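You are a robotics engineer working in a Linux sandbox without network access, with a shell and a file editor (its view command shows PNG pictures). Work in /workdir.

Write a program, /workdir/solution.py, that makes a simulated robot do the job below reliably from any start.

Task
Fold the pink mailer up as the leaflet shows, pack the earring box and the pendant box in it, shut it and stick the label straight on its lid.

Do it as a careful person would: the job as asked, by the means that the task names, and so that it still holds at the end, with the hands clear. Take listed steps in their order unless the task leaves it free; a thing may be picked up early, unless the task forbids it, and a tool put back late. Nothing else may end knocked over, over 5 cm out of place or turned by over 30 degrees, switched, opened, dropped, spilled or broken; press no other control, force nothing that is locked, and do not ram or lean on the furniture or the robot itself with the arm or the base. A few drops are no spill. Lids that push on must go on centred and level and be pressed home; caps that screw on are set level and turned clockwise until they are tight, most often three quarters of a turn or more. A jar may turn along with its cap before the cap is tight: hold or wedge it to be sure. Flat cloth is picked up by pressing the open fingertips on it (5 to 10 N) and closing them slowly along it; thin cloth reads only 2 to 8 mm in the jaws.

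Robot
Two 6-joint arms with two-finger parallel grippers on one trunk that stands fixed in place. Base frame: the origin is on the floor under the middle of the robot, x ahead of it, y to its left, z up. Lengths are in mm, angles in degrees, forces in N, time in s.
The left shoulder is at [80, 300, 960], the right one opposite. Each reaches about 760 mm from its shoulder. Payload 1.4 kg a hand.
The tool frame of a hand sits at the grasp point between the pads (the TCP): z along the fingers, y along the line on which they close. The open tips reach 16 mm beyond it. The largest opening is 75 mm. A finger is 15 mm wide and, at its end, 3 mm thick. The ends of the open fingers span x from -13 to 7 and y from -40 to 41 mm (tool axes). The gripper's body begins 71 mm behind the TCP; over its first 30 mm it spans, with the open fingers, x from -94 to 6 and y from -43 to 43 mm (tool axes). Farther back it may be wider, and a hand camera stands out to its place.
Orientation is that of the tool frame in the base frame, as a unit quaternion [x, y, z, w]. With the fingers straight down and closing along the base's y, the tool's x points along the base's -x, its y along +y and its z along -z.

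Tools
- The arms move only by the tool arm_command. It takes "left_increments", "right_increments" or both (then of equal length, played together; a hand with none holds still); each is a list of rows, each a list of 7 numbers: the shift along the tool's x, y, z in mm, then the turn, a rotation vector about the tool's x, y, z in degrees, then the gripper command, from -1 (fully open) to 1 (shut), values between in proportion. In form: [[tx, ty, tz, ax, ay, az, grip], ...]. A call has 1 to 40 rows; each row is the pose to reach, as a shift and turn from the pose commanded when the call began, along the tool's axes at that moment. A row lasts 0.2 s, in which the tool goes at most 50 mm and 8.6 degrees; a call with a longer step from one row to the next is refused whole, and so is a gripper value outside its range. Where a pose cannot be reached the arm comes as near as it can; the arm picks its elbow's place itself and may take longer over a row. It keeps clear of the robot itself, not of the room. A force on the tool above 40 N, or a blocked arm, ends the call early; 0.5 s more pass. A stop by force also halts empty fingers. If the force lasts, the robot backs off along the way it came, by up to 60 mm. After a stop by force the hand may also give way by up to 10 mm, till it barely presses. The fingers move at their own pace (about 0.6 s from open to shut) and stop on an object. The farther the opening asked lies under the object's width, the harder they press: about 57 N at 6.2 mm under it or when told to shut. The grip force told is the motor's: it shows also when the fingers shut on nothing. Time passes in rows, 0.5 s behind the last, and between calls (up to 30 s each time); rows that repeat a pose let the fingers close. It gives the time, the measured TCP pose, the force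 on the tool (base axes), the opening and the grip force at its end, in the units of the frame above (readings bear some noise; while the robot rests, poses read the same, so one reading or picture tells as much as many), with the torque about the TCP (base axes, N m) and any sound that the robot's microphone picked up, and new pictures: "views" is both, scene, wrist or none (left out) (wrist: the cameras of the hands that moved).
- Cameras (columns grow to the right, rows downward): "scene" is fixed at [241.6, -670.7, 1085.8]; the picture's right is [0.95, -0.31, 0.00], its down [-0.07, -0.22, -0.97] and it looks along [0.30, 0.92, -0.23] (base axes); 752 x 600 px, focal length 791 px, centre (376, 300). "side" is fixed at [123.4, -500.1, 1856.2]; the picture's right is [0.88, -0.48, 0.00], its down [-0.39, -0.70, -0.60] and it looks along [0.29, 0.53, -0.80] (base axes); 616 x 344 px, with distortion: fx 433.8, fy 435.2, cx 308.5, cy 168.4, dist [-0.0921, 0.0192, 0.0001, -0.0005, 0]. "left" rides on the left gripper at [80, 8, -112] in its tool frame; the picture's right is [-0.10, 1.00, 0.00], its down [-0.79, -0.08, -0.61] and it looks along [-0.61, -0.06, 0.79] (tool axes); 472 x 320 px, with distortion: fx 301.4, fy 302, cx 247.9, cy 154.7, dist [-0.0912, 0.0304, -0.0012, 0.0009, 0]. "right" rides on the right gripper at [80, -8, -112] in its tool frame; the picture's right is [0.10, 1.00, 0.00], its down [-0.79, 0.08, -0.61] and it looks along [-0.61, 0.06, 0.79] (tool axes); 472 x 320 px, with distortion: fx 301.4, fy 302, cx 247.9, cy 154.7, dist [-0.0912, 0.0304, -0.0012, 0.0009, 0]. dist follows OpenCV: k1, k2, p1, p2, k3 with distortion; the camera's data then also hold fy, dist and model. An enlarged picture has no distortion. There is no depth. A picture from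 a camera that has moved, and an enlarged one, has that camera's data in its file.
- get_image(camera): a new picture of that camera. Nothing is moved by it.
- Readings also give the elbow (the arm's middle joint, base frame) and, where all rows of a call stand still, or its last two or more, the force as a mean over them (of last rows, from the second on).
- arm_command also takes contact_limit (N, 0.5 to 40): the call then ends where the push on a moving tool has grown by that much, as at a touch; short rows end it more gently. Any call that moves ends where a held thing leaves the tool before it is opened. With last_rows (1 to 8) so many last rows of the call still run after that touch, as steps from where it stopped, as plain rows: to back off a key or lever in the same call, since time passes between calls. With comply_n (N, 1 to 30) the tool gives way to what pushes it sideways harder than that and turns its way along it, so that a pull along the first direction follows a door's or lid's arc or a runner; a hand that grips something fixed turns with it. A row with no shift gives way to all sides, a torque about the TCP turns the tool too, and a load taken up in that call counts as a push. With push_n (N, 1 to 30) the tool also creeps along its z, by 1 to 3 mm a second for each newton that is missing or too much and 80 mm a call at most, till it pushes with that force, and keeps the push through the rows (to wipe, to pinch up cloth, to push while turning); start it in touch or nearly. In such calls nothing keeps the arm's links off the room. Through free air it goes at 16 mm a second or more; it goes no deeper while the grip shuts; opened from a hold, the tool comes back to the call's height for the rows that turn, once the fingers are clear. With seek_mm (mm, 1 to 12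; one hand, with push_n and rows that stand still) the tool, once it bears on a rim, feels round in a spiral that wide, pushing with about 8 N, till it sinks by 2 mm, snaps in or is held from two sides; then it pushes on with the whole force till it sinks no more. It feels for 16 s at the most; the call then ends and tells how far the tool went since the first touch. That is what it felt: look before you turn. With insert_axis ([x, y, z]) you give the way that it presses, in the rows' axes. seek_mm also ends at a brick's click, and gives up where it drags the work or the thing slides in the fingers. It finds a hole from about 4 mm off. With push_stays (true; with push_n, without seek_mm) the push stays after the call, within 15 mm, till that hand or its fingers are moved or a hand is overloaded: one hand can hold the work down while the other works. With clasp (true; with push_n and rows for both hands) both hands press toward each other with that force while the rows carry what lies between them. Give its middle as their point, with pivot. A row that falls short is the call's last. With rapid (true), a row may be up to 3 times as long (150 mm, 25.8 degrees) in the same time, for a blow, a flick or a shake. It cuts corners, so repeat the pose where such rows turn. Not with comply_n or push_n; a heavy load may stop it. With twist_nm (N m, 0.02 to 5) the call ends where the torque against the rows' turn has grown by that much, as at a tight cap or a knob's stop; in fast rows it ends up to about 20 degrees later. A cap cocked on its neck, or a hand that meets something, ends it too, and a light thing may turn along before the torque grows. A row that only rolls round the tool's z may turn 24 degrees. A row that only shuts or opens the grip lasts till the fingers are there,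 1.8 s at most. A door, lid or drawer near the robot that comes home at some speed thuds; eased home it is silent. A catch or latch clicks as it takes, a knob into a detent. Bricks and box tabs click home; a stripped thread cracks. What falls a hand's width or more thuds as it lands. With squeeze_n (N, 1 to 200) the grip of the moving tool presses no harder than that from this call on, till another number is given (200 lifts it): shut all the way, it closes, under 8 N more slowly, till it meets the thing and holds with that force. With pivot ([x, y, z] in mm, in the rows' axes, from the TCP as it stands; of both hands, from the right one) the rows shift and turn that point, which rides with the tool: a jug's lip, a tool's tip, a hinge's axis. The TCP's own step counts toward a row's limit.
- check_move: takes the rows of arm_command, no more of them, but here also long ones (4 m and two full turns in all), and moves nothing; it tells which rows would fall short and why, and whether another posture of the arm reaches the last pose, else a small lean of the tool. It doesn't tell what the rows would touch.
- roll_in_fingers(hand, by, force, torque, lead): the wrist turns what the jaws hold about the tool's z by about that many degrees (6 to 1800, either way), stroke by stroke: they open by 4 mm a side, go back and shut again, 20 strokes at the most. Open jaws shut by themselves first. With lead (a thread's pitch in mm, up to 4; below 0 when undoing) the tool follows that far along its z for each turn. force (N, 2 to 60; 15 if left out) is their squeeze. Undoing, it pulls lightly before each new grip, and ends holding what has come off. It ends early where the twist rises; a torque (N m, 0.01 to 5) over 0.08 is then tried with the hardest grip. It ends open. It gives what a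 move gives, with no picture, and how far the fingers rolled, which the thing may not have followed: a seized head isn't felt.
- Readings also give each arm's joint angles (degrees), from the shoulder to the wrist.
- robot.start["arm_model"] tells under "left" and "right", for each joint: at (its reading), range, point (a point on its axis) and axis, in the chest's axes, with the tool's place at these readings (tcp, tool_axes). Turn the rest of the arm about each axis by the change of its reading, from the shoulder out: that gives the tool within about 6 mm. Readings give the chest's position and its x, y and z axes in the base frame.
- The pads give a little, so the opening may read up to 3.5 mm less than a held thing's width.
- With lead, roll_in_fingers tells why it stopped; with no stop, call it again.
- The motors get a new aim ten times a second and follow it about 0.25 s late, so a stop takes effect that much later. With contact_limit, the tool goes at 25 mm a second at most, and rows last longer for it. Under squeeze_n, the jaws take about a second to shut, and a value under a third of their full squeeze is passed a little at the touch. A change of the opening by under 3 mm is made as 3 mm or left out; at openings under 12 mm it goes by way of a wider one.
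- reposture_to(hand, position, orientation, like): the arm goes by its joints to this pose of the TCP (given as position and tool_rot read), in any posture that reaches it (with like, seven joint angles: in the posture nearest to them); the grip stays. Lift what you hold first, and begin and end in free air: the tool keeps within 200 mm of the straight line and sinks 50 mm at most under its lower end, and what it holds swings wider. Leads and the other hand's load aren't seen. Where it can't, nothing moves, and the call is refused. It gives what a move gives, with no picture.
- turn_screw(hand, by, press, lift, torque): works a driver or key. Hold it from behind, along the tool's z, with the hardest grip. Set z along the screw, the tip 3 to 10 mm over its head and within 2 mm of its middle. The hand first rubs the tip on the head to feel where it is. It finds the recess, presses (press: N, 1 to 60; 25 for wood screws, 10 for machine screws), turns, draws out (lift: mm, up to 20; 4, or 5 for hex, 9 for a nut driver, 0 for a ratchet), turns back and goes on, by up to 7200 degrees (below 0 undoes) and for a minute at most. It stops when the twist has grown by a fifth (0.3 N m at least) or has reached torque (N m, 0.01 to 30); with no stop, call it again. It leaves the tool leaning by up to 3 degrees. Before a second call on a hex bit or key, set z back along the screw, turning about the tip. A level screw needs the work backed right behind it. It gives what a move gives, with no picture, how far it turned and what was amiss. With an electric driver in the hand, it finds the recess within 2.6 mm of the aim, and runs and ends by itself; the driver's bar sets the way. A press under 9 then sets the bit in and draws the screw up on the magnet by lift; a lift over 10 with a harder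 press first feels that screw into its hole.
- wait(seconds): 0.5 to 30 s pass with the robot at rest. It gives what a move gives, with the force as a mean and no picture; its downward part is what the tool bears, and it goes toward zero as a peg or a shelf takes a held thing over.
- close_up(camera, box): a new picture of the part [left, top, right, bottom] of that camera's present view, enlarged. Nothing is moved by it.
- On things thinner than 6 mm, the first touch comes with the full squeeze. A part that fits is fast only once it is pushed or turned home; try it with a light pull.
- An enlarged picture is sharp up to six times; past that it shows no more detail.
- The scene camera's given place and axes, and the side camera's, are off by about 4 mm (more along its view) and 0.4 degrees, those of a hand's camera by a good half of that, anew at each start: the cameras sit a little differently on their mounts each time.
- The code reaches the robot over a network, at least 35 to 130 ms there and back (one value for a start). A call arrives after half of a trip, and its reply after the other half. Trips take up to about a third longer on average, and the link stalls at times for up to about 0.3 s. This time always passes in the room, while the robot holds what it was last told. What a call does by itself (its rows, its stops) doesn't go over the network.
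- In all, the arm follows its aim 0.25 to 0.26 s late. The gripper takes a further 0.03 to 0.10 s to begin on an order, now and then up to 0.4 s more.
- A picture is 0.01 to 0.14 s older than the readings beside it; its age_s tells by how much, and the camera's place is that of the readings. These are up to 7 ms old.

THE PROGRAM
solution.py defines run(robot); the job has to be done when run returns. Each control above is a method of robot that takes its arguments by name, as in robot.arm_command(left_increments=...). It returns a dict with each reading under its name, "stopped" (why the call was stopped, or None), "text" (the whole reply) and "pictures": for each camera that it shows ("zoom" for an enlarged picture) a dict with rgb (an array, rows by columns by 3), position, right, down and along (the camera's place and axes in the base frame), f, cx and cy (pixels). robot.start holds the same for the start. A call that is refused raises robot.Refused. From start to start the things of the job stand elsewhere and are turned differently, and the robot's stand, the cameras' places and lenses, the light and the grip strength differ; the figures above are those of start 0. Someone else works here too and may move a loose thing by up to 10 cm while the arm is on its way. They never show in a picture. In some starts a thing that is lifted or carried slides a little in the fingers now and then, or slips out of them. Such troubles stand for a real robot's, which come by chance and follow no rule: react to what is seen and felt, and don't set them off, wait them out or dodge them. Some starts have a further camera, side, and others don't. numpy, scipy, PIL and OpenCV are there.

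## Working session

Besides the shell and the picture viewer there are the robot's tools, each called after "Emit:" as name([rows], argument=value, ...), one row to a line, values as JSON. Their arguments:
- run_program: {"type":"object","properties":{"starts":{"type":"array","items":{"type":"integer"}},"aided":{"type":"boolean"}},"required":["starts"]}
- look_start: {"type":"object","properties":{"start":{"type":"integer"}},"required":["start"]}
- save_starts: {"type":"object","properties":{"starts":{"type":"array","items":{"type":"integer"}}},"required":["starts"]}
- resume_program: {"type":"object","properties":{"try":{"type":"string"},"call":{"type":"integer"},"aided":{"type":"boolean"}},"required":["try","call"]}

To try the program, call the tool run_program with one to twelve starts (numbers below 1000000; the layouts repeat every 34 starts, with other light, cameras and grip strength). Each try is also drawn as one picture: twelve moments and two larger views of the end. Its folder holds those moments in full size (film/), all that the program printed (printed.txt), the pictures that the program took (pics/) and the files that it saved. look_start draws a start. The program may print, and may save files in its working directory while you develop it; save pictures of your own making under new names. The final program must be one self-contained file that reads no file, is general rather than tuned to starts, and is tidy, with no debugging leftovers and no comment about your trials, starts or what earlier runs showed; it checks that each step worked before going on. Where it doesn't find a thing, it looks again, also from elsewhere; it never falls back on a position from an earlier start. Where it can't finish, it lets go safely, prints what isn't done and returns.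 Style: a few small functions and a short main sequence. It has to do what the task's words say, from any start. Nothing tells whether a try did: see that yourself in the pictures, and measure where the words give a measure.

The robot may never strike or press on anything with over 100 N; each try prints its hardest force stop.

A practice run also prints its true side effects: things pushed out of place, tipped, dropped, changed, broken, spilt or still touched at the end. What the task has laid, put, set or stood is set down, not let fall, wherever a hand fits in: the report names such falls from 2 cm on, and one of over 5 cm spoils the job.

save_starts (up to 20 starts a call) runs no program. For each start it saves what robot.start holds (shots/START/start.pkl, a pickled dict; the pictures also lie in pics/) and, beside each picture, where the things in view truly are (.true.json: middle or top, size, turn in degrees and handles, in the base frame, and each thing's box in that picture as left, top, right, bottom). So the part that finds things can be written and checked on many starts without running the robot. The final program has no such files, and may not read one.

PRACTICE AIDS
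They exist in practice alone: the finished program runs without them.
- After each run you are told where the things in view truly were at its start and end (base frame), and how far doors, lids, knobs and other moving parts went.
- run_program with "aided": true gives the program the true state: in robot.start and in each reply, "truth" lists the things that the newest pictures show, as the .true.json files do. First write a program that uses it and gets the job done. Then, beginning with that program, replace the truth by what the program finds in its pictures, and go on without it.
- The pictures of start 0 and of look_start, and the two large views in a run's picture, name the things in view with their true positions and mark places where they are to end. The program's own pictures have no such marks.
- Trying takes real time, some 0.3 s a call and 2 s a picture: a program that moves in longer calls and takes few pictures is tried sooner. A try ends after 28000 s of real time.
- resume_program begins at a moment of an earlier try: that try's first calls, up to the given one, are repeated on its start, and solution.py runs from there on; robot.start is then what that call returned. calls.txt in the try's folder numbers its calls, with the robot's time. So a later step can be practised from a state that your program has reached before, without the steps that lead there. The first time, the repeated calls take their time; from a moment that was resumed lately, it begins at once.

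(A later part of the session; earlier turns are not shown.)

Emit:
run_program(starts=[0,1,2,3,4,5,7,8,11,20,24,29], aided=true)

```text
start 0: the program ran to its end; ended at 997 s after 377 calls; force stops 0; side effects: none; picture: runs/089_start0/film.png
truly, at the start (base frame, mm): pink mailer middle [469.0, 100.0, 741.0], turned -128.0 degrees; earring box middle [446.0, 298.0, 749.0], turned 168.0 degrees; pink mailer inside top [473.0, 98.0, 742.0], turned -128.0 degrees; pendant box middle [551.0, 358.0, 749.0], turned -48.0 degrees; label middle [582.0, -185.0, 802.0], turned -103.0 degrees; pink mailer right inner wall middle [363.0, -35.0, 741.0], turned to -0.0 degrees (shut 90.0, open 0.0); pink mailer right wall top middle [382.0, -11.0, 741.0], turned to -0.0 degrees (shut 90.0, open 0.0); pink mailer left front ear middle [470.0, 228.0, 741.0], turned to -0.0 degrees (shut 90.0, open 0.0); pink mailer right front ear middle [346.0, 70.0, 741.0], turned to -0.0 degrees (shut 90.0, open 0.0); pink mailer right outer wall middle [401.0, 14.0, 741.0], turned to -0.0 degrees (shut 90.0, open 0.0); pink mailer front wall middle [407.0, 150.0, 741.0], turned to 0.0 degrees (shut 90.0, open 0.0); pink mailer right back ear middle [468.0, -27.0, 741.0], turned to 0.0 degrees (shut 90.0, open 0.0); daisy clay bead middle [485.0, 470.0, 748.0], turned -90.0 degrees; pink mailer left outer wall middle [538.0, 187.0, 741.0], turned to -0.0 degrees (shut 90.0, open 0.0); pink mailer left wall top middle [557.0, 211.0, 741.0], turned to -0.0 degrees (shut 90.0, open 0.0); pink mailer left inner wall middle [576.0, 235.0, 741.0], turned to -0.0 degrees (shut 90.0, open 0.0)
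truly, at the end (base frame, mm): pink mailer middle [412.0, 6.0, 741.0], turned -99.0 degrees; earring box middle [415.0, 40.0, 751.0], turned 80.0 degrees; pendant box middle [404.0, -22.0, 751.0], turned -100.0 degrees; label middle [411.0, -22.0, 798.0], turned -100.0 degrees; pink mailer right wall top middle [400.0, -72.0, 799.0], turned to 89.4 degrees (shut 90.0, open 0.0); pink mailer left wall top middle [425.0, 84.0, 799.0], turned to 88.0 degrees (shut 90.0, open 0.0); pink mailer left front ear middle [396.0, 88.0, 769.0], turned to 89.4 degrees (shut 90.0, open 0.0); pink mailer right outer wall middle [399.0, -74.0, 770.0], turned to 89.5 degrees (shut 90.0, open 0.0); pink mailer right lid wing middle [401.0, -66.0, 775.0], turned to 89.0 degrees (shut 90.0, open 0.0); pink mailer right inner wall middle [400.0, -69.0, 771.0], turned to 89.8 degrees (shut 90.0, open 0.0); pink mailer left outer wall middle [425.0, 86.0, 770.0], turned to 89.5 degrees (shut 90.0, open 0.0); pink mailer left lid wing middle [424.0, 78.0, 775.0], turned to 90.9 degrees (shut 90.0, open 0.0); pink mailer left inner wall middle [424.0, 81.0, 771.0], turned to 91.3 degrees (shut 90.0, open 0.0); pink mailer right back ear middle [428.0, -76.0, 768.0], turned to 89.5 degrees (shut 90.0, open 0.0); black clay slug middle [485.0, -320.0, 747.0], turned -90.0 degrees; pink mailer left back ear middle [453.0, 79.0, 768.0], turned to 89.5 degrees (shut 90.0, open 0.0)
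truly, parts that move: pink mailer right inner wall turns from 90 (shut) to 0 (open) degrees: -0 at the start, -0 to 109.2 on the way, 89.8 at the end; pink mailer right wall top turns from 90 (shut) to 0 (open) degrees: -0 at the start, -0 to 103.2 on the way, 89.4 at the end; pink mailer left front ear turns from 90 (shut) to 0 (open) degrees: -0 at the start, -76.8 to 172.1 on the way, 89.4 at the end; pink mailer right front ear turns from 90 (shut) to 0 (open) degrees: -0 at the start, -76.8 to 172.1 on the way, 89.4 at the end; pink mailer right outer wall turns from 90 (shut) to 0 (open) degrees: -0 at the start, -1.1 to 90.4 on the way, 89.5 at the end; pink mailer front wall turns from 90 (shut) to 0 (open) degrees: 0 at the start, 0 to 163.3 on the way, 89.3 at the end; pink mailer right back ear turns from 90 (shut) to 0 (open) degrees: 0 at the start, -2.7 to 172 on the way, 89.5 at the end; pink mailer left outer wall turns from 90 (shut) to 0 (open) degrees: -0 at the start, -0.1 to 90.4 on the way, 89.5 at the end
377 DONE

start 1: the program did not end by itself; ended at 51 s after 47 calls; force stops 0; side effects: none; picture: runs/089_start1/film.png
truly, at the start (base frame, mm): pink mailer middle [444.0, -70.0, 741.0], turned -95.0 degrees; earring box middle [663.0, 160.0, 749.0], turned -19.0 degrees; pink mailer inside top [448.0, -70.0, 742.0], turned -95.0 degrees; pendant box middle [626.0, 81.0, 749.0], turned -97.0 degrees; label middle [622.0, -351.0, 802.0], turned -125.0 degrees; pink mailer left front ear middle [376.0, 38.0, 741.0], turned to -0.0 degrees (shut 90.0, open 0.0); pink mailer right front ear middle [357.0, -163.0, 741.0], turned to -0.0 degrees (shut 90.0, open 0.0); pink mailer left wall top middle [457.0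, 71.0, 741.0], turned to -0.0 degrees (shut 90.0, open 0.0); pink mailer left inner wall middle [460.0, 101.0, 741.0], turned to -0.0 degrees (shut 90.0, open 0.0); pink mailer left outer wall middle [455.0, 40.0, 741.0], turned to -0.0 degrees (shut 90.0, open 0.0); pink mailer front wall middle [365.0, -62.0, 741.0], turned to 0.0 degrees (shut 90.0, open 0.0); pink mailer right outer wall middle [434.0, -179.0, 741.0], turned to -0.0 degrees (shut 90.0, open 0.0); pink mailer right wall top middle [431.0, -210.0, 741.0], turned to -0.0 degrees (shut 90.0, open 0.0); pink mailer right inner wall middle [429.0, -241.0, 741.0], turned to -0.0 degrees (shut 90.0, open 0.0); pink mailer left back ear middle [532.0, 23.0, 741.0], turned to 0.0 degrees (shut 90.0, open 0.0); pink mailer right back ear middle [513.0, -177.0, 741.0], turned to 0.0 degrees (shut 90.0, open 0.0)
truly, at the end (base frame, mm): pink mailer middle [444.0, -70.0, 741.0], turned -95.0 degrees; earring box middle [663.0, 160.0, 749.0], turned -19.0 degrees; pink mailer inside top [448.0, -70.0, 742.0], turned -95.0 degrees; pendant box middle [626.0, 81.0, 749.0], turned -97.0 degrees; label middle [622.0, -351.0, 802.0], turned -125.0 degrees; pink mailer right front ear middle [357.0, -163.0, 741.0], turned to -0.0 degrees (shut 90.0, open 0.0); pink mailer left front ear middle [376.0, 38.0, 741.0], turned to -0.0 degrees (shut 90.0, open 0.0); pink mailer right wall top middle [431.0, -210.0, 741.0], turned to -0.0 degrees (shut 90.0, open 0.0); pink mailer right outer wall middle [434.0, -179.0, 741.0], turned to -0.0 degrees (shut 90.0, open 0.0); pink mailer right inner wall middle [429.0, -241.0, 741.0], turned to -0.0 degrees (shut 90.0, open 0.0); pink mailer left inner wall middle [460.0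, 101.0, 741.0], turned to -0.0 degrees (shut 90.0, open 0.0); pink mailer left wall top middle [457.0, 71.0, 741.0], turned to -0.0 degrees (shut 90.0, open 0.0); pink mailer left outer wall middle [455.0, 40.0, 741.0], turned to -0.0 degrees (shut 90.0, open 0.0); pink mailer front wall middle [365.0, -62.0, 741.0], turned to 0.0 degrees (shut 90.0, open 0.0); pink mailer right back ear middle [513.0, -177.0, 741.0], turned to 0.0 degrees (shut 90.0, open 0.0); pink mailer left back ear middle [532.0, 23.0, 741.0], turned to 0.0 degrees (shut 90.0, open 0.0)
truly, parts that move: pink mailer left front ear turns from 90 (shut) to 0 (open) degrees: -0 at the start, -0 to -0 on the way, -0 at the end; pink mailer right front ear turns from 90 (shut) to 0 (open) degrees: -0 at the start, -0 to -0 on the way, -0 at the end; pink mailer left wall top turns from 90 (shut) to 0 (open) degrees: -0 at the start, -0 to -0 on the way, -0 at the end; pink mailer left inner wall turns from 90 (shut) to 0 (open) degrees: -0 at the start, -0 to -0 on the way, -0 at the end; pink mailer left outer wall turns from 90 (shut) to 0 (open) degrees: -0 at the start, -0 to -0 on the way, -0 at the end; pink mailer front wall turns from 90 (shut) to 0 (open) degrees: 0 at the start, 0 to 0 on the way, 0 at the end; pink mailer right outer wall turns from 90 (shut) to 0 (open) degrees: -0 at the start, -0 to -0 on the way, -0 at the end; pink mailer right wall top turns from 90 (shut) to 0 (open) degrees: -0 at the start, -0 to -0 on the way, -0 at the end

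start 2: the program ran to its end; ended at 1025 s after 394 calls; force stops 0; side effects: none; picture: runs/089_start2/film.png
truly, at the start (base frame, mm): pink mailer middle [392.0, -14.0, 741.0], turned -72.0 degrees; earring box middle [458.0, 164.0, 749.0], turned -29.0 degrees; pink mailer inside top [395.0, -13.0, 742.0], turned -72.0 degrees; pendant box middle [578.0, 147.0, 751.0], turned -121.0 degrees; label middle [527.0, -309.0, 802.0], turned -105.0 degrees; pink mailer left wall top middle [347.0, 120.0, 741.0], turned to -0.0 degrees (shut 90.0, open 0.0); pink mailer right front ear middle [349.0, -134.0, 741.0], turned to -0.0 degrees (shut 90.0, open 0.0); pink mailer left inner wall middle [337.0, 149.0, 741.0], turned to -0.0 degrees (shut 90.0, open 0.0); pink mailer left outer wall middle [357.0, 90.0, 741.0], turned to 0.0 degrees (shut 90.0, open 0.0); pink mailer left front ear middle [286.0, 57.0, 741.0], turned to -0.0 degrees (shut 90.0, open 0.0); pink mailer front wall middle [316.0, -39.0, 741.0], turned to 0.0 degrees (shut 90.0, open 0.0); pink mailer left back ear middle [434.0, 106.0, 741.0], turned to 0.0 degrees (shut 90.0, open 0.0); pink mailer right outer wall middle [426.0, -118.0, 741.0], turned to -0.0 degrees (shut 90.0, open 0.0); pink mailer right wall top middle [436.0, -148.0, 741.0], turned to -0.0 degrees (shut 90.0, open 0.0); pink mailer right inner wall middle [446.0, -177.0, 741.0], turned to -0.0 degrees (shut 90.0, open 0.0); daisy clay bead middle [385.0, 270.0, 748.0], turned -90.0 degrees
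truly, at the end (base frame, mm): pink mailer middle [392.0, 10.0, 741.0], turned -92.0 degrees; earring box middle [391.0, 47.0, 751.0], turned 86.0 degrees; pink mailer inside top [396.0, 10.0, 742.0], turned -92.0 degrees; pendant box middle [390.0, -19.0, 751.0], turned -94.0 degrees; label middle [392.0, -13.0, 798.0], turned -92.0 degrees; daisy clay bead middle [385.0, 270.0, 748.0], turned -90.0 degrees; brass spacer bead middle [385.0, 330.0, 744.0], turned -90.0 degrees; pink mailer right wall top middle [388.0, -69.0, 799.0], turned to 88.3 degrees (shut 90.0, open 0.0); pink mailer left wall top middle [395.0, 89.0, 799.0], turned to 89.3 degrees (shut 90.0, open 0.0); white clay bead middle [455.0, 270.0, 745.0], turned -90.0 degrees; pink mailer right front ear middle [359.0, -67.0, 769.0], turned to 89.4 degrees (shut 90.0, open 0.0); pink mailer left front ear middle [366.0, 90.0, 769.0], turned to 89.4 degrees (shut 90.0, open 0.0); pink mailer right outer wall middle [388.0, -71.0, 770.0], turned to 89.5 degrees (shut 90.0, open 0.0); pen finial middle [375.0, 400.0, 747.0], turned -90.0 degrees; pink mailer right inner wall middle [388.0, -66.0, 771.0], turned to 91.0 degrees (shut 90.0, open 0.0); pink mailer right lid wing middle [388.0, -62.0, 775.0], turned to 91.1 degrees (shut 90.0, open 0.0)
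truly, parts that move: pink mailer left wall top turns from 90 (shut) to 0 (open) degrees: -0 at the start, -0.1 to 100.8 on the way, 89.3 at the end; pink mailer right front ear turns from 90 (shut) to 0 (open) degrees: -0 at the start, -77.4 to 172.1 on the way, 89.4 at the end; pink mailer left inner wall turns from 90 (shut) to 0 (open) degrees: -0 at the start, -0.1 to 102.6 on the way, 89.9 at the end; pink mailer left outer wall turns from 90 (shut) to 0 (open) degrees: 0 at the start, -0.9 to 90.4 on the way, 89.5 at the end; pink mailer left front ear turns from 90 (shut) to 0 (open) degrees: -0 at the start, -77.4 to 172.1 on the way, 89.4 at the end; pink mailer front wall turns from 90 (shut) to 0 (open) degrees: 0 at the start, 0 to 163.6 on the way, 89.3 at the end; pink mailer left back ear turns from 90 (shut) to 0 (open) degrees: 0 at the start, -0.1 to 172 on the way, 89.5 at the end; pink mailer right outer wall turns from 90 (shut) to 0 (open) degrees: -0 at the start, -0 to 90.4 on the way, 89.5 at the end
394 DONE

start 3: the program ran to its end; ended at 199 s after 103 calls; force stops 0; side effects: none; picture: runs/089_start3/film.png
truly, at the start (base frame, mm): pink mailer middle [428.0, -49.0, 741.0], turned 23.0 degrees; earring box middle [516.0, 227.0, 749.0], turned 13.0 degrees; pink mailer inside top [427.0, -45.0, 742.0], turned 23.0 degrees; pendant box middle [652.0, 167.0, 749.0], turned -1.0 degrees; label middle [373.0, -309.0, 802.0], turned -104.0 degrees; brass spacer bead middle [425.0, 540.0, 744.0], turned -90.0 degrees; pen finial middle [425.0, 450.0, 747.0], turned -90.0 degrees; pink mailer left wall top middle [298.0, -103.0, 741.0], turned to -0.0 degrees (shut 90.0, open 0.0); pink mailer left inner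 wall middle [270.0, -115.0, 741.0], turned to -0.0 degrees (shut 90.0, open 0.0); pink mailer left outer wall middle [327.0, -91.0, 741.0], turned to -0.0 degrees (shut 90.0, open 0.0); brass spacer bead middle [435.0, 380.0, 744.0], turned -90.0 degrees; pink mailer left front ear middle [366.0, -160.0, 741.0], turned to -0.0 degrees (shut 90.0, open 0.0); ink refill middle [535.0, 620.0, 777.0], turned -90.0 degrees; marble pen holder middle [535.0, 480.0, 761.0], turned -90.0 degrees; pen parts block middle [535.0, 620.0, 757.0], turned -90.0 degrees; pink mailer left back ear middle [305.0, -15.0, 741.0], turned to 0.0 degrees (shut 90.0, open 0.0)
truly, at the end (base frame, mm): pink mailer middle [428.0, -49.0, 741.0], turned 23.0 degrees; earring box middle [367.0, 342.0, 749.0], turned 30.0 degrees; pink mailer inside top [427.0, -45.0, 742.0], turned 23.0 degrees; pendant box middle [711.0, 196.0, 749.0], turned 22.0 degrees; label middle [373.0, -309.0, 802.0], turned -104.0 degrees; teal clay bead middle [575.0, 320.0, 745.0], turned -90.0 degrees; pink mailer right inner wall middle [587.0, 17.0, 741.0], turned to -0.0 degrees (shut 90.0, open 0.0); pink mailer left inner wall middle [270.0, -115.0, 741.0], turned to -0.0 degrees (shut 90.0, open 0.0); pink mailer left wall top middle [298.0, -103.0, 741.0], turned to -0.0 degrees (shut 90.0, open 0.0); pink mailer left outer wall middle [327.0, -91.0, 741.0], turned to -0.0 degrees (shut 90.0, open 0.0); purple clay bead middle [575.0, 380.0, 746.0], turned -90.0 degrees; pink mailer left front ear middle [366.0, -160.0, 741.0], turned to -0.0 degrees (shut 90.0, open 0.0); white clay bead middle [505.0, 320.0, 745.0], turned -90.0 degrees; pink mailer right wall top middle [559.0, 5.0, 741.0], turned to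 -0.0 degrees (shut 90.0, open 0.0); pink mailer right back ear middle [491.0, 62.0, 741.0], turned to 0.0 degrees (shut 90.0, open 0.0); pink mailer left back ear middle [305.0, -15.0, 741.0], turned to 0.0 degrees (shut 90.0, open 0.0)
truly, parts that move: pink mailer left wall top turns from 90 (shut) to 0 (open) degrees: -0 at the start, -0 to -0 on the way, -0 at the end; pink mailer left inner wall turns from 90 (shut) to 0 (open) degrees: -0 at the start, -0 to -0 on the way, -0 at the end; pink mailer left outer wall turns from 90 (shut) to 0 (open) degrees: -0 at the start, -0 to -0 on the way, -0 at the end; pink mailer left front ear turns from 90 (shut) to 0 (open) degrees: -0 at the start, -0 to -0 on the way, -0 at the end; pink mailer left back ear turns from 90 (shut) to 0 (open) degrees: 0 at the start, 0 to 0 on the way, 0 at the end; pink mailer tuck flap turns from 90 (shut) to 0 (open) degrees: -0 at the start, -0 to -0 on the way, -0 at the end; pink mailer front wall turns from 90 (shut) to 0 (open) degrees: 0 at the start, 0 to 0 on the way, 0 at the end; pink mailer lid turns from 90 (shut) to 0 (open) degrees: -0 at the start, -0 to -0 on the way, -0 at the end
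103 GAVE UP put the pendant box aside

start 4: the program ran to its end; ended at 791 s after 335 calls; force stops 0; side effects: none; picture: runs/089_start4/film.png
truly, at the start (base frame, mm): pink mailer middle [448.0, 54.0, 741.0], turned -114.0 degrees; earring box middle [450.0, 297.0, 749.0], turned -178.0 degrees; pink mailer inside top [452.0, 52.0, 742.0], turned -114.0 degrees; pendant box middle [632.0, 194.0, 749.0], turned -37.0 degrees; label middle [626.0, -235.0, 802.0], turned -111.0 degrees; pink mailer right inner wall middle [377.0, -103.0, 741.0], turned to -0.0 degrees (shut 90.0, open 0.0); pink mailer right wall top middle [390.0, -75.0, 741.0], turned to -0.0 degrees (shut 90.0, open 0.0); pink mailer front wall middle [376.0, 87.0, 741.0], turned to 0.0 degrees (shut 90.0, open 0.0); pink mailer right front ear middle [335.0, -5.0, 741.0], turned to -0.0 degrees (shut 90.0, open 0.0); pink mailer right outer wall middle [403.0, -46.0, 741.0], turned to -0.0 degrees (shut 90.0, open 0.0); pink mailer left front ear middle [419.0, 178.0, 741.0], turned to -0.0 degrees (shut 90.0, open 0.0); pink mailer right back ear middle [478.0, -70.0, 741.0], turned to 0.0 degrees (shut 90.0, open 0.0); pink mailer left outer wall middle [494.0, 154.0, 741.0], turned to -0.0 degrees (shut 90.0, open 0.0); pink mailer left wall top middle [507.0, 183.0, 741.0], turned to -0.0 degrees (shut 90.0, open 0.0); pink mailer left inner wall middle [519.0, 210.0, 741.0], turned to -0.0 degrees (shut 90.0, open 0.0); pink mailer right lid wing middle [555.0, -98.0, 741.0], turned to 0.0 degrees (shut 90.0, open 0.0)
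truly, at the end (base frame, mm): pink mailer middle [443.0, 14.0, 741.0], turned -107.0 degrees; earring box middle [451.0, 46.0, 751.0], turned 73.0 degrees; pink mailer inside top [447.0, 13.0, 742.0], turned -107.0 degrees; pendant box middle [434.0, -14.0, 751.0], turned -107.0 degrees; label middle [626.0, -235.0, 802.0], turned -111.0 degrees; pink mailer front wall middle [394.0, 29.0, 770.0], turned to 89.2 degrees (shut 90.0, open 0.0); pink mailer right wall top middle [421.0, -61.0, 799.0], turned to 88.5 degrees (shut 90.0, open 0.0); pink mailer right front ear middle [393.0, -53.0, 769.0], turned to 89.4 degrees (shut 90.0, open 0.0); pink mailer right inner wall middle [422.0, -59.0, 771.0], turned to 90.8 degrees (shut 90.0, open 0.0); pink mailer right outer wall middle [420.0, -63.0, 770.0], turned to 89.5 degrees (shut 90.0, open 0.0); pink mailer lid middle [494.0, -1.0, 849.0], turned to -0.8 degrees (shut 90.0, open 0.0); pink mailer right back ear middle [449.0, -69.0, 769.0], turned to 89.4 degrees (shut 90.0, open 0.0); pink mailer right lid wing middle [467.0, -91.0, 850.0], turned to 0.4 degrees (shut 90.0, open 0.0); pink mailer left wall top middle [466.0, 90.0, 799.0], turned to 88.0 degrees (shut 90.0, open 0.0); pink mailer back wall middle [493.0, 0.0, 770.0], turned to 89.2 degrees (shut 90.0, open 0.0); pink mailer left front ear middle [438.0, 98.0, 769.0], turned to 89.4 degrees (shut 90.0, open 0.0)
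truly, parts that move: pink mailer right inner wall turns from 90 (shut) to 0 (open) degrees: -0 at the start, -0 to 108.6 on the way, 90.8 at the end; pink mailer right wall top turns from 90 (shut) to 0 (open) degrees: -0 at the start, -0.1 to 102.1 on the way, 88.5 at the end; pink mailer front wall turns from 90 (shut) to 0 (open) degrees: 0 at the start, 0 to 162.8 on the way, 89.2 at the end; pink mailer right front ear turns from 90 (shut) to 0 (open) degrees: -0 at the start, -75.2 to 172.1 on the way, 89.4 at the end; pink mailer right outer wall turns from 90 (shut) to 0 (open) degrees: -0 at the start, -1.6 to 90.4 on the way, 89.5 at the end; pink mailer left front ear turns from 90 (shut) to 0 (open) degrees: -0 at the start, -75.2 to 172.1 on the way, 89.4 at the end; pink mailer right back ear turns from 90 (shut) to 0 (open) degrees: 0 at the start, -2 to 172 on the way, 89.4 at the end; pink mailer left outer wall turns from 90 (shut) to 0 (open) degrees: -0 at the start, -0 to 89.8 on the way, 89.5 at the end
335 GAVE UP pack the earring box

start 5: the program ran to its end; ended at 1013 s after 405 calls; force stops 0; side effects: none; picture: runs/089_start5/film.png
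truly, at the start (base frame, mm): pink mailer middle [402.0, 154.0, 741.0], turned -75.0 degrees; earring box middle [607.0, 253.0, 751.0], turned -101.0 degrees; pink mailer inside top [406.0, 155.0, 742.0], turned -75.0 degrees; pendant box middle [456.0, 399.0, 749.0], turned -119.0 degrees; label middle [558.0, -187.0, 802.0], turned -103.0 degrees; pink mailer right front ear middle [352.0, 37.0, 741.0], turned to -0.0 degrees (shut 90.0, open 0.0); pink mailer front wall middle [325.0, 134.0, 741.0], turned to -0.0 degrees (shut 90.0, open 0.0); pink mailer right wall top middle [438.0, 18.0, 741.0], turned to -0.0 degrees (shut 90.0, open 0.0); pink mailer right outer wall middle [430.0, 48.0, 741.0], turned to -0.0 degrees (shut 90.0, open 0.0); pink mailer right inner wall middle [446.0, -12.0, 741.0], turned to -0.0 degrees (shut 90.0, open 0.0); pink mailer left front ear middle [300.0, 231.0, 741.0], turned to -0.0 degrees (shut 90.0, open 0.0); pink mailer left wall top middle [365.0, 291.0, 741.0], turned to 0.0 degrees (shut 90.0, open 0.0); pink mailer left inner wall middle [357.0, 321.0, 741.0], turned to 0.0 degrees (shut 90.0, open 0.0); pink mailer left outer wall middle [373.0, 261.0, 741.0], turned to -0.0 degrees (shut 90.0, open 0.0); pink mailer right back ear middle [503.0, 77.0, 741.0], turned to 0.0 degrees (shut 90.0, open 0.0); pink mailer left back ear middle [451.0, 272.0, 741.0], turned to 0.0 degrees (shut 90.0, open 0.0)
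truly, at the end (base frame, mm): pink mailer middle [390.0, 61.0, 741.0], turned -78.0 degrees; earring box middle [407.0, 99.0, 751.0], turned -78.0 degrees; pink mailer inside top [394.0, 62.0, 742.0], turned -78.0 degrees; pendant box middle [408.0, 34.0, 751.0], turned -78.0 degrees; label middle [558.0, -187.0, 802.0], turned -103.0 degrees; pink mailer left lid wing middle [371.0, 131.0, 811.0], turned to 89.2 degrees (shut 90.0, open 0.0); pink mailer left wall top middle [374.0, 138.0, 799.0], turned to 87.2 degrees (shut 90.0, open 0.0); pink mailer left outer wall middle [373.0, 140.0, 770.0], turned to 89.5 degrees (shut 90.0, open 0.0); pink mailer left front ear middle [346.0, 132.0, 768.0], turned to 89.5 degrees (shut 90.0, open 0.0); pink mailer left inner wall middle [375.0, 135.0, 771.0], turned to 92.1 degrees (shut 90.0, open 0.0); pink mailer left back ear middle [402.0, 144.0, 768.0], turned to 89.5 degrees (shut 90.0, open 0.0); black clay slug middle [435.0, -320.0, 747.0], turned -90.0 degrees; pink mailer right lid wing middle [401.0, -10.0, 811.0], turned to 91.5 degrees (shut 90.0, open 0.0); pink mailer tuck flap middle [338.0, 50.0, 843.0], turned to 66.6 degrees (shut 90.0, open 0.0); pink mailer right wall top middle [407.0, -16.0, 799.0], turned to 87.9 degrees (shut 90.0, open 0.0); pink mailer right front ear middle [379.0, -22.0, 768.0], turned to 89.5 degrees (shut 90.0, open 0.0)
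truly, parts that move: pink mailer right front ear turns from 90 (shut) to 0 (open) degrees: -0 at the start, -72.4 to 172.1 on the way, 89.5 at the end; pink mailer front wall turns from 90 (shut) to 0 (open) degrees: -0 at the start, -0 to 161.9 on the way, 90.7 at the end; pink mailer right wall top turns from 90 (shut) to 0 (open) degrees: -0 at the start, -0 to 100.9 on the way, 87.9 at the end; pink mailer right outer wall turns from 90 (shut) to 0 (open) degrees: -0 at the start, -0.5 to 90.3 on the way, 89.5 at the end; pink mailer right inner wall turns from 90 (shut) to 0 (open) degrees: -0 at the start, -0 to 107.8 on the way, 91.4 at the end; pink mailer left front ear turns from 90 (shut) to 0 (open) degrees: -0 at the start, -72.4 to 172.1 on the way, 89.5 at the end; pink mailer left wall top turns from 90 (shut) to 0 (open) degrees: 0 at the start, 0 to 100.3 on the way, 87.2 at the end; pink mailer left inner wall turns from 90 (shut) to 0 (open) degrees: 0 at the start, 0 to 105.8 on the way, 92.1 at the end
405 GAVE UP shut the lid

start 7: the program ran to its end; ended at 1183 s after 449 calls; force stops 0; side effects: none; picture: runs/089_start7/film.png
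truly, at the start (base frame, mm): pink mailer middle [464.0, -86.0, 741.0], turned 37.0 degrees; earring box middle [398.0, 223.0, 749.0], turned -177.0 degrees; pink mailer inside top [461.0, -83.0, 742.0], turned 37.0 degrees; pendant box middle [685.0, 240.0, 749.0], turned -10.0 degrees; label middle [545.0, -273.0, 802.0], turned -64.0 degrees; pink mailer tuck flap middle [321.0, 100.0, 741.0], turned to -0.0 degrees (shut 90.0, open 0.0); pink mailer left inner wall middle [327.0, -190.0, 741.0], turned to -0.0 degrees (shut 90.0, open 0.0); pink mailer left wall top middle [352.0, -172.0, 741.0], turned to -0.0 degrees (shut 90.0, open 0.0); pink mailer lid middle [367.0, 40.0, 741.0], turned to -0.0 degrees (shut 90.0, open 0.0); pink mailer left outer wall middle [376.0, -153.0, 741.0], turned to -0.0 degrees (shut 90.0, open 0.0); pink mailer left back ear middle [336.0, -85.0, 741.0], turned to 0.0 degrees (shut 90.0, open 0.0); pink mailer right lid wing middle [441.0, 98.0, 741.0], turned to 0.0 degrees (shut 90.0, open 0.0); pink mailer left lid wing middle [292.0, -16.0, 741.0], turned to 0.0 degrees (shut 90.0, open 0.0); pink mailer left front ear middle [431.0, -209.0, 741.0], turned to -0.0 degrees (shut 90.0, open 0.0); pink mailer back wall middle [415.0, -22.0, 741.0], turned to -0.0 degrees (shut 90.0, open 0.0); pink mailer right back ear middle [496.0, 37.0, 741.0], turned to 0.0 degrees (shut 90.0, open 0.0)
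truly, at the end (base frame, mm): pink mailer middle [523.0, 81.0, 741.0], turned -62.0 degrees; earring box middle [507.0, 110.0, 751.0], turned 117.0 degrees; pink mailer inside top [527.0, 83.0, 742.0], turned -62.0 degrees; pendant box middle [537.0, 52.0, 751.0], turned -61.0 degrees; label middle [540.0, 66.0, 799.0], turned -62.0 degrees; daisy clay bead middle [435.0, 370.0, 748.0], turned -90.0 degrees; white clay bead middle [505.0, 370.0, 745.0], turned -90.0 degrees; brass spacer bead middle [435.0, 430.0, 744.0], turned -90.0 degrees; pink clay bead middle [505.0, 430.0, 746.0], turned -90.0 degrees; pink mailer left wall top middle [487.0, 151.0, 799.0], turned to 88.6 degrees (shut 90.0, open 0.0); label stand middle [546.0, -272.0, 771.0], turned -64.0 degrees; teal clay bead middle [575.0, 370.0, 745.0], turned -90.0 degrees; pink mailer left outer wall middle [486.0, 153.0, 770.0], turned to 89.5 degrees (shut 90.0, open 0.0); pink mailer left back ear middle [512.0, 164.0, 768.0], turned to 89.5 degrees (shut 90.0, open 0.0); pink mailer left lid wing middle [490.0, 145.0, 775.0], turned to 89.0 degrees (shut 90.0, open 0.0); pink mailer left inner wall middle [488.0, 148.0, 771.0], turned to 90.7 degrees (shut 90.0, open 0.0)
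truly, parts that move: pink mailer tuck flap turns from 90 (shut) to 0 (open) degrees: -0 at the start, -0.4 to 122.9 on the way, 88.1 at the end; pink mailer left inner wall turns from 90 (shut) to 0 (open) degrees: -0 at the start, -0 to 106.5 on the way, 90.7 at the end; pink mailer left wall top turns from 90 (shut) to 0 (open) degrees: -0 at the start, -0 to 101.7 on the way, 88.6 at the end; pink mailer lid turns from 90 (shut) to 0 (open) degrees: -0 at the start, -33.3 to 91.5 on the way, 91.5 at the end; pink mailer left outer wall turns from 90 (shut) to 0 (open) degrees: -0 at the start, -1.1 to 90.4 on the way, 89.5 at the end; pink mailer left back ear turns from 90 (shut) to 0 (open) degrees: 0 at the start, -1.4 to 172 on the way, 89.5 at the end; pink mailer right lid wing turns from 90 (shut) to 0 (open) degrees: 0 at the start, 0 to 172 on the way, 90.1 at the end; pink mailer left lid wing turns from 90 (shut) to 0 (open) degrees: 0 at the start, 0 to 172.1 on the way, 89 at the end
449 DONE

start 8: the program ran to its end; ended at 677 s after 288 calls; force stops 1, the hardest at 40 N; side effects: none; picture: runs/089_start8/film.png
truly, at the start (base frame, mm): pink mailer middle [508.0, 132.0, 741.0], turned -155.0 degrees; earring box middle [479.0, 405.0, 749.0], turned 82.0 degrees; pink mailer inside top [509.0, 128.0, 742.0], turned -155.0 degrees; pendant box middle [368.0, 385.0, 749.0], turned -69.0 degrees; label middle [323.0, -62.0, 802.0], turned -106.0 degrees; label stand middle [325.0, -62.0, 771.0], turned -106.0 degrees; pink mailer right inner wall middle [353.0, 58.0, 741.0], turned to -0.0 degrees (shut 90.0, open 0.0); pink mailer right front ear middle [383.0, 160.0, 741.0], turned to -0.0 degrees (shut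 90.0, open 0.0); pink mailer right wall top middle [380.0, 71.0, 741.0], turned to -0.0 degrees (shut 90.0, open 0.0); pink mailer right outer wall middle [408.0, 85.0, 741.0], turned to -0.0 degrees (shut 90.0, open 0.0); pink mailer front wall middle [473.0, 204.0, 741.0], turned to 0.0 degrees (shut 90.0, open 0.0); pink mailer right back ear middle [451.0, 18.0, 741.0], turned to 0.0 degrees (shut 90.0, open 0.0); daisy clay bead middle [385.0, 470.0, 748.0], turned -90.0 degrees; pink mailer right lid wing middle [492.0, -53.0, 741.0], turned to 0.0 degrees (shut 90.0, open 0.0); white clay bead middle [455.0, 470.0, 745.0], turned -90.0 degrees; pink mailer left front ear middle [565.0, 246.0, 741.0], turned to -0.0 degrees (shut 90.0, open 0.0)
truly, at the end (base frame, mm): pink mailer middle [325.0, 270.0, 767.0], turned 163.0 degrees; earring box middle [479.0, 405.0, 749.0], turned 82.0 degrees; pink mailer inside top [323.0, 267.0, 766.0], turned 163.0 degrees; pendant box middle [368.0, 386.0, 749.0], turned -68.0 degrees; label middle [323.0, -62.0, 802.0], turned -106.0 degrees; pink mailer right front ear middle [253.0, 306.0, 811.0], turned to 89.2 degrees (shut 90.0, open 0.0); pink mailer front wall middle [334.0, 302.0, 820.0], turned to 80.8 degrees (shut 90.0, open 0.0); pink mailer right back ear middle [229.0, 226.0, 763.0], turned to 90.1 degrees (shut 90.0, open 0.0); pink mailer back wall middle [303.0, 201.0, 741.0], turned to 31.8 degrees (shut 90.0, open 0.0); pink mailer right outer wall middle [220.0, 303.0, 767.0], turned to 0.1 degrees (shut 90.0, open 0.0); label stand middle [325.0, -62.0, 771.0], turned -106.0 degrees; pink mailer lid middle [280.0, 126.0, 742.0], turned to -0.6 degrees (shut 90.0, open 0.0); pink mailer left back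 ear middle [377.0, 180.0, 763.0], turned to 95.0 degrees (shut 90.0, open 0.0); pink mailer right lid wing middle [190.0, 152.0, 745.0], turned to 8.6 degrees (shut 90.0, open 0.0); pink mailer left front ear middle [430.0, 270.0, 818.0], turned to 5.9 degrees (shut 90.0, open 0.0); pink mailer right wall top middle [190.0, 312.0, 767.0], turned to 0.0 degrees (shut 90.0, open 0.0)
truly, parts that move: pink mailer right inner wall turns from 90 (shut) to 0 (open) degrees: -0 at the start, -0 to 0.5 on the way, 0 at the end; pink mailer right front ear turns from 90 (shut) to 0 (open) degrees: -0 at the start, -47 to 172.1 on the way, 89.2 at the end; pink mailer right wall top turns from 90 (shut) to 0 (open) degrees: -0 at the start, -0 to 0.6 on the way, 0 at the end; pink mailer right outer wall turns from 90 (shut) to 0 (open) degrees: -0 at the start, -0 to 10.6 on the way, 0.1 at the end; pink mailer front wall turns from 90 (shut) to 0 (open) degrees: 0 at the start, 0 to 155.5 on the way, 80.8 at the end; pink mailer right back ear turns from 90 (shut) to 0 (open) degrees: 0 at the start, 0 to 172 on the way, 90.1 at the end; pink mailer right lid wing turns from 90 (shut) to 0 (open) degrees: 0 at the start, 0 to 8.6 on the way, 8.6 at the end; pink mailer left front ear turns from 90 (shut) to 0 (open) degrees: -0 at the start, -47 to 172.1 on the way, 5.9 at the end
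288 GAVE UP stand the back wall up and roll a side wall

start 11: the program ran to its end; ended at 274 s after 123 calls; force stops 0; side effects: mailer is still touched; mailer left back ear is still touched; picture: runs/089_start11/film.png
truly, at the start (base frame, mm): pink mailer middle [320.0, 170.0, 741.0], turned -108.0 degrees; earring box middle [328.0, 339.0, 751.0], turned 101.0 degrees; pink mailer inside top [324.0, 169.0, 742.0], turned -108.0 degrees; pendant box middle [524.0, 206.0, 751.0], turned 105.0 degrees; label middle [464.0, -223.0, 802.0], turned -109.0 degrees; pink mailer right inner wall middle [268.0, 6.0, 741.0], turned to -0.0 degrees (shut 90.0, open 0.0); pink mailer right wall top middle [277.0, 36.0, 741.0], turned to -0.0 degrees (shut 90.0, open 0.0); pink mailer right outer wall middle [287.0, 65.0, 741.0], turned to -0.0 degrees (shut 90.0, open 0.0); pink mailer right back ear middle [364.0, 51.0, 741.0], turned to 0.0 degrees (shut 90.0, open 0.0); pink mailer right front ear middle [215.0, 98.0, 741.0], turned to -0.0 degrees (shut 90.0, open 0.0); pink mailer left front ear middle [276.0, 290.0, 741.0], turned to -0.0 degrees (shut 90.0, open 0.0); pink mailer left outer wall middle [353.0, 275.0, 741.0], turned to -0.0 degrees (shut 90.0, open 0.0); pink mailer left wall top middle [363.0, 305.0, 741.0], turned to -0.0 degrees (shut 90.0, open 0.0); pink mailer front wall middle [244.0, 194.0, 741.0], turned to 0.0 degrees (shut 90.0, open 0.0); pink mailer left inner wall middle [372.0, 334.0, 741.0], turned to -0.0 degrees (shut 90.0, open 0.0); pink mailer right lid wing middle [444.0, 32.0, 741.0], turned to 0.0 degrees (shut 90.0, open 0.0)
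truly, at the end (base frame, mm): pink mailer middle [362.0, 121.0, 741.0], turned -59.0 degrees; earring box middle [260.0, 454.0, 749.0], turned 59.0 degrees; pink mailer inside top [365.0, 123.0, 742.0], turned -59.0 degrees; pendant box middle [518.0, 359.0, 749.0], turned 109.0 degrees; label middle [464.0, -223.0, 802.0], turned -109.0 degrees; pink mailer left back ear middle [388.0, 228.0, 763.0], turned to 90.3 degrees (shut 90.0, open 0.0); pink mailer left outer wall middle [304.0, 214.0, 741.0], turned to 0.0 degrees (shut 90.0, open 0.0); pink mailer left wall top middle [288.0, 241.0, 741.0], turned to 0.2 degrees (shut 90.0, open 0.0); pink mailer back wall middle [430.0, 162.0, 741.0], turned to 0.0 degrees (shut 90.0, open 0.0); pink mailer left inner wall middle [272.0, 267.0, 741.0], turned to -0.1 degrees (shut 90.0, open 0.0); pink mailer left front ear middle [242.0, 166.0, 741.0], turned to 0.2 degrees (shut 90.0, open 0.0); pink mailer left lid wing middle [449.0, 284.0, 741.0], turned to 0.2 degrees (shut 90.0, open 0.0); pink mailer front wall middle [294.0, 79.0, 741.0], turned to 0.1 degrees (shut 90.0, open 0.0); pink mailer lid middle [497.0, 204.0, 741.0], turned to 0.0 degrees (shut 90.0, open 0.0); pink mailer right back ear middle [481.0, 76.0, 741.0], turned to 0.5 degrees (shut 90.0, open 0.0); pink mailer right outer wall middle [419.0, 27.0, 741.0], turned to -0.0 degrees (shut 90.0, open 0.0)
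truly, parts that move: pink mailer right inner wall turns from 90 (shut) to 0 (open) degrees: -0 at the start, -0 to -0 on the way, -0 at the end; pink mailer right wall top turns from 90 (shut) to 0 (open) degrees: -0 at the start, -0 to -0 on the way, -0 at the end; pink mailer right outer wall turns from 90 (shut) to 0 (open) degrees: -0 at the start, -0 to 0.3 on the way, -0 at the end; pink mailer right back ear turns from 90 (shut) to 0 (open) degrees: 0 at the start, 0 to 0.5 on the way, 0.5 at the end; pink mailer right front ear turns from 90 (shut) to 0 (open) degrees: -0 at the start, -0 to 0.6 on the way, 0.6 at the end; pink mailer left front ear turns from 90 (shut) to 0 (open) degrees: -0 at the start, -0 to 0.2 on the way, 0.2 at the end; pink mailer left outer wall turns from 90 (shut) to 0 (open) degrees: -0 at the start, -0 to 0.3 on the way, 0 at the end; pink mailer left wall top turns from 90 (shut) to 0 (open) degrees: -0 at the start, -0 to 0.2 on the way, 0.2 at the end
123 GAVE UP stand the front wall up

start 20: the program ran to its end; ended at 959 s after 355 calls; force stops 0; side effects: pn daisy was pushed out of place; picture: runs/089_start20/film.png
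truly, at the start (base frame, mm): pink mailer middle [470.0, -91.0, 741.0], turned -108.0 degrees; earring box middle [510.0, 180.0, 749.0], turned 92.0 degrees; pink mailer inside top [474.0, -92.0, 742.0], turned -108.0 degrees; pendant box middle [641.0, 80.0, 749.0], turned -117.0 degrees; label middle [522.0, -400.0, 802.0], turned -92.0 degrees; pink mailer right front ear middle [364.0, -162.0, 741.0], turned to -0.0 degrees (shut 90.0, open 0.0); pen finial middle [475.0, 400.0, 747.0], turned -90.0 degrees; pink mailer front wall middle [395.0, -66.0, 741.0], turned to 0.0 degrees (shut 90.0, open 0.0); brass spacer bead middle [475.0, 490.0, 744.0], turned -90.0 degrees; pink mailer right outer wall middle [435.0, -195.0, 741.0], turned to -0.0 degrees (shut 90.0, open 0.0); pink mailer right wall top middle [425.0, -225.0, 741.0], turned to -0.0 degrees (shut 90.0, open 0.0); pink mailer right inner wall middle [416.0, -254.0, 741.0], turned to -0.0 degrees (shut 90.0, open 0.0); brass spacer bead middle [485.0, 330.0, 744.0], turned -90.0 degrees; daisy clay bead middle [485.0, 270.0, 748.0], turned -90.0 degrees; pink mailer left front ear middle [428.0, 29.0, 741.0], turned to -0.0 degrees (shut 90.0, open 0.0); pink mailer right back ear middle [512.0, -211.0, 741.0], turned to 0.0 degrees (shut 90.0, open 0.0)
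truly, at the end (base frame, mm): pink mailer middle [433.0, -17.0, 741.0], turned -96.0 degrees; earring box middle [440.0, 15.0, 751.0], turned 85.0 degrees; pink mailer inside top [437.0, -18.0, 742.0], turned -96.0 degrees; pendant box middle [429.0, -48.0, 751.0], turned -95.0 degrees; label middle [434.0, -41.0, 798.0], turned -96.0 degrees; daisy clay bead middle [456.0, 289.0, 748.0], turned -55.0 degrees; pink mailer right wall top middle [425.0, -96.0, 799.0], turned to 87.7 degrees (shut 90.0, open 0.0); pink mailer left wall top middle [441.0, 61.0, 799.0], turned to 88.9 degrees (shut 90.0, open 0.0); pink mailer right front ear middle [396.0, -93.0, 769.0], turned to 89.4 degrees (shut 90.0, open 0.0); pink mailer left front ear middle [412.0, 64.0, 769.0], turned to 89.4 degrees (shut 90.0, open 0.0); pink mailer right outer wall middle [425.0, -98.0, 770.0], turned to 89.5 degrees (shut 90.0, open 0.0); pink mailer right inner wall middle [425.0, -93.0, 771.0], turned to 91.5 degrees (shut 90.0, open 0.0); pink mailer right lid wing middle [425.0, -89.0, 775.0], turned to 91.2 degrees (shut 90.0, open 0.0); pink mailer left outer wall middle [441.0, 63.0, 770.0], turned to 89.5 degrees (shut 90.0, open 0.0); pink mailer left lid wing middle [440.0, 54.0, 775.0], turned to 91.0 degrees (shut 90.0, open 0.0); pink mailer left inner wall middle [441.0, 58.0, 771.0], turned to 90.4 degrees (shut 90.0, open 0.0)
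truly, parts that move: pink mailer right front ear turns from 90 (shut) to 0 (open) degrees: -0 at the start, -73.8 to 172.1 on the way, 89.4 at the end; pink mailer front wall turns from 90 (shut) to 0 (open) degrees: 0 at the start, 0 to 162.3 on the way, 89.3 at the end; pink mailer right outer wall turns from 90 (shut) to 0 (open) degrees: -0 at the start, -0 to 90.4 on the way, 89.5 at the end; pink mailer right wall top turns from 90 (shut) to 0 (open) degrees: -0 at the start, -0 to 103 on the way, 87.7 at the end; pink mailer right inner wall turns from 90 (shut) to 0 (open) degrees: -0 at the start, -0 to 103.7 on the way, 91.5 at the end; pink mailer left front ear turns from 90 (shut) to 0 (open) degrees: -0 at the start, -73.8 to 172.1 on the way, 89.4 at the end; pink mailer right back ear turns from 90 (shut) to 0 (open) degrees: 0 at the start, 0 to 172 on the way, 89.5 at the end; pink mailer left inner wall turns from 90 (shut) to 0 (open) degrees: -0 at the start, -0 to 107.2 on the way, 90.4 at the end
355 DONE

start 24: the program ran to its end; ended at 1240 s after 503 calls; force stops 1, the hardest at 40 N; side effects: none; picture: runs/089_start24/film.png
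truly, at the start (base frame, mm): pink mailer middle [486.0, -43.0, 741.0], turned 42.0 degrees; earring box middle [556.0, 199.0, 749.0], turned 174.0 degrees; pink mailer inside top [483.0, -40.0, 742.0], turned 42.0 degrees; pendant box middle [409.0, 251.0, 749.0], turned -147.0 degrees; label middle [465.0, -301.0, 802.0], turned -50.0 degrees; pink mailer tuck flap middle [330.0, 132.0, 741.0], turned to -0.0 degrees (shut 90.0, open 0.0); daisy clay bead middle [335.0, 320.0, 748.0], turned -90.0 degrees; pink mailer right lid wing middle [449.0, 139.0, 741.0], turned to 0.0 degrees (shut 90.0, open 0.0); pink mailer left back ear middle [359.0, -51.0, 741.0], turned to 0.0 degrees (shut 90.0, open 0.0); white clay bead middle [405.0, 320.0, 745.0], turned -90.0 degrees; pink mailer left inner wall middle [358.0, -157.0, 741.0], turned to -0.0 degrees (shut 90.0, open 0.0); pink mailer lid middle [380.0, 76.0, 741.0], turned to -0.0 degrees (shut 90.0, open 0.0); pink mailer left wall top middle [381.0, -137.0, 741.0], turned to -0.0 degrees (shut 90.0, open 0.0); pink mailer left outer wall middle [404.0, -116.0, 741.0], turned to -0.0 degrees (shut 90.0, open 0.0); pink mailer left lid wing middle [309.0, 14.0, 741.0], turned to 0.0 degrees (shut 90.0, open 0.0); teal clay bead middle [475.0, 320.0, 745.0], turned -90.0 degrees
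truly, at the end (base frame, mm): pink mailer middle [446.0, 31.0, 741.0], turned -76.0 degrees; earring box middle [440.0, 70.0, 751.0], turned 106.0 degrees; pink mailer inside top [450.0, 32.0, 742.0], turned -76.0 degrees; pendant box middle [460.0, 11.0, 751.0], turned -70.0 degrees; label middle [465.0, -301.0, 802.0], turned -50.0 degrees; daisy clay bead middle [335.0, 320.0, 748.0], turned -90.0 degrees; white clay bead middle [405.0, 320.0, 745.0], turned -90.0 degrees; pink mailer left lid wing middle [425.0, 100.0, 810.0], turned to 90.4 degrees (shut 90.0, open 0.0); pink mailer left wall top middle [427.0, 107.0, 799.0], turned to 89.3 degrees (shut 90.0, open 0.0); label stand middle [466.0, -299.0, 771.0], turned -50.0 degrees; pink mailer left front ear middle [400.0, 100.0, 768.0], turned to 89.5 degrees (shut 90.0, open 0.0); pink mailer left outer wall middle [427.0, 109.0, 770.0], turned to 89.5 degrees (shut 90.0, open 0.0); pink mailer left inner wall middle [428.0, 104.0, 771.0], turned to 89.9 degrees (shut 90.0, open 0.0); brass spacer bead middle [335.0, 380.0, 744.0], turned -90.0 degrees; pink mailer left back ear middle [455.0, 114.0, 768.0], turned to 89.5 degrees (shut 90.0, open 0.0); teal clay bead middle [475.0, 320.0, 745.0], turned -90.0 degrees
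truly, parts that move: pink mailer tuck flap turns from 90 (shut) to 0 (open) degrees: -0 at the start, -1.9 to 163 on the way, 72 at the end; pink mailer right lid wing turns from 90 (shut) to 0 (open) degrees: 0 at the start, 0 to 172 on the way, 91.9 at the end; pink mailer left back ear turns from 90 (shut) to 0 (open) degrees: 0 at the start, -0.4 to 172 on the way, 89.5 at the end; pink mailer left inner wall turns from 90 (shut) to 0 (open) degrees: -0 at the start, -0 to 106 on the way, 89.9 at the end; pink mailer lid turns from 90 (shut) to 0 (open) degrees: -0 at the start, -34.4 to 86.8 on the way, 54 at the end; pink mailer left wall top turns from 90 (shut) to 0 (open) degrees: -0 at the start, -0 to 99.4 on the way, 89.3 at the end; pink mailer left outer wall turns from 90 (shut) to 0 (open) degrees: -0 at the start, -0 to 90.4 on the way, 89.5 at the end; pink mailer left lid wing turns from 90 (shut) to 0 (open) degrees: 0 at the start, 0 to 172 on the way, 90.4 at the end
503 GAVE UP shut the lid

start 29: the program ran to its end; ended at 1023 s after 379 calls; force stops 0; side effects: none; picture: runs/089_start29/film.png
truly, at the start (base frame, mm): pink mailer middle [480.0, 143.0, 741.0], turned -84.0 degrees; earring box middle [500.0, 354.0, 751.0], turned -122.0 degrees; pink mailer inside top [484.0, 144.0, 742.0], turned -84.0 degrees; pendant box middle [628.0, 347.0, 749.0], turned -169.0 degrees; label middle [713.0, -234.0, 802.0], turned -120.0 degrees; pink mailer left front ear middle [391.0, 234.0, 741.0], turned to -0.0 degrees (shut 90.0, open 0.0); pink mailer right front ear middle [413.0, 34.0, 741.0], turned to -0.0 degrees (shut 90.0, open 0.0); pink mailer front wall middle [401.0, 134.0, 741.0], turned to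 -0.0 degrees (shut 90.0, open 0.0); pink mailer left wall top middle [464.0, 284.0, 741.0], turned to -0.0 degrees (shut 90.0, open 0.0); pink mailer left outer wall middle [467.0, 253.0, 741.0], turned to -0.0 degrees (shut 90.0, open 0.0); pink mailer left inner wall middle [460.0, 314.0, 741.0], turned to -0.0 degrees (shut 90.0, open 0.0); pink mailer right wall top middle [496.0, 3.0, 741.0], turned to 0.0 degrees (shut 90.0, open 0.0); pink mailer right inner wall middle [499.0, -28.0, 741.0], turned to 0.0 degrees (shut 90.0, open 0.0); pink mailer right outer wall middle [492.0, 34.0, 741.0], turned to -0.0 degrees (shut 90.0, open 0.0); pink mailer left back ear middle [546.0, 252.0, 741.0], turned to 0.0 degrees (shut 90.0, open 0.0); daisy clay bead middle [535.0, 420.0, 748.0], turned -90.0 degrees
truly, at the end (base frame, mm): pink mailer middle [501.0, 89.0, 741.0], turned -65.0 degrees; earring box middle [485.0, 117.0, 751.0], turned -65.0 degrees; pink mailer inside top [505.0, 91.0, 742.0], turned -65.0 degrees; pendant box middle [512.0, 61.0, 751.0], turned -64.0 degrees; label middle [520.0, 63.0, 799.0], turned -65.0 degrees; pink mailer left wall top middle [468.0, 160.0, 799.0], turned to 88.4 degrees (shut 90.0, open 0.0); daisy clay bead middle [535.0, 420.0, 748.0], turned -90.0 degrees; pink mailer left outer wall middle [467.0, 162.0, 770.0], turned to 89.5 degrees (shut 90.0, open 0.0); pink mailer left back ear middle [494.0, 172.0, 768.0], turned to 89.5 degrees (shut 90.0, open 0.0); pink mailer left inner wall middle [469.0, 158.0, 771.0], turned to 90.8 degrees (shut 90.0, open 0.0); pink mailer left lid wing middle [471.0, 154.0, 775.0], turned to 91.0 degrees (shut 90.0, open 0.0); pink mailer right front ear middle [508.0, 5.0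, 769.0], turned to 89.4 degrees (shut 90.0, open 0.0); pink mailer left front ear middle [442.0, 148.0, 769.0], turned to 89.4 degrees (shut 90.0, open 0.0); pink mailer right wall top middle [535.0, 17.0, 799.0], turned to 86.8 degrees (shut 90.0, open 0.0); pink mailer right outer wall middle [536.0, 15.0, 770.0], turned to 89.5 degrees (shut 90.0, open 0.0); pink mailer right lid wing middle [532.0, 23.0, 775.0], turned to 89.4 degrees (shut 90.0, open 0.0)
truly, parts that move: pink mailer left front ear turns from 90 (shut) to 0 (open) degrees: -0 at the start, -74.4 to 172.1 on the way, 89.4 at the end; pink mailer right front ear turns from 90 (shut) to 0 (open) degrees: -0 at the start, -74.4 to 172.1 on the way, 89.4 at the end; pink mailer front wall turns from 90 (shut) to 0 (open) degrees: -0 at the start, -0 to 164.4 on the way, 89.4 at the end; pink mailer left wall top turns from 90 (shut) to 0 (open) degrees: -0 at the start, -0.1 to 103.2 on the way, 88.4 at the end; pink mailer left outer wall turns from 90 (shut) to 0 (open) degrees: -0 at the start, -0.7 to 90.4 on the way, 89.5 at the end; pink mailer left inner wall turns from 90 (shut) to 0 (open) degrees: -0 at the start, -0.1 to 109.2 on the way, 90.8 at the end; pink mailer right wall top turns from 90 (shut) to 0 (open) degrees: 0 at the start, 0 to 102.4 on the way, 86.8 at the end; pink mailer right inner wall turns from 90 (shut) to 0 (open) degrees: 0 at the start, 0 to 106.3 on the way, 92.5 at the end
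379 DONE
```

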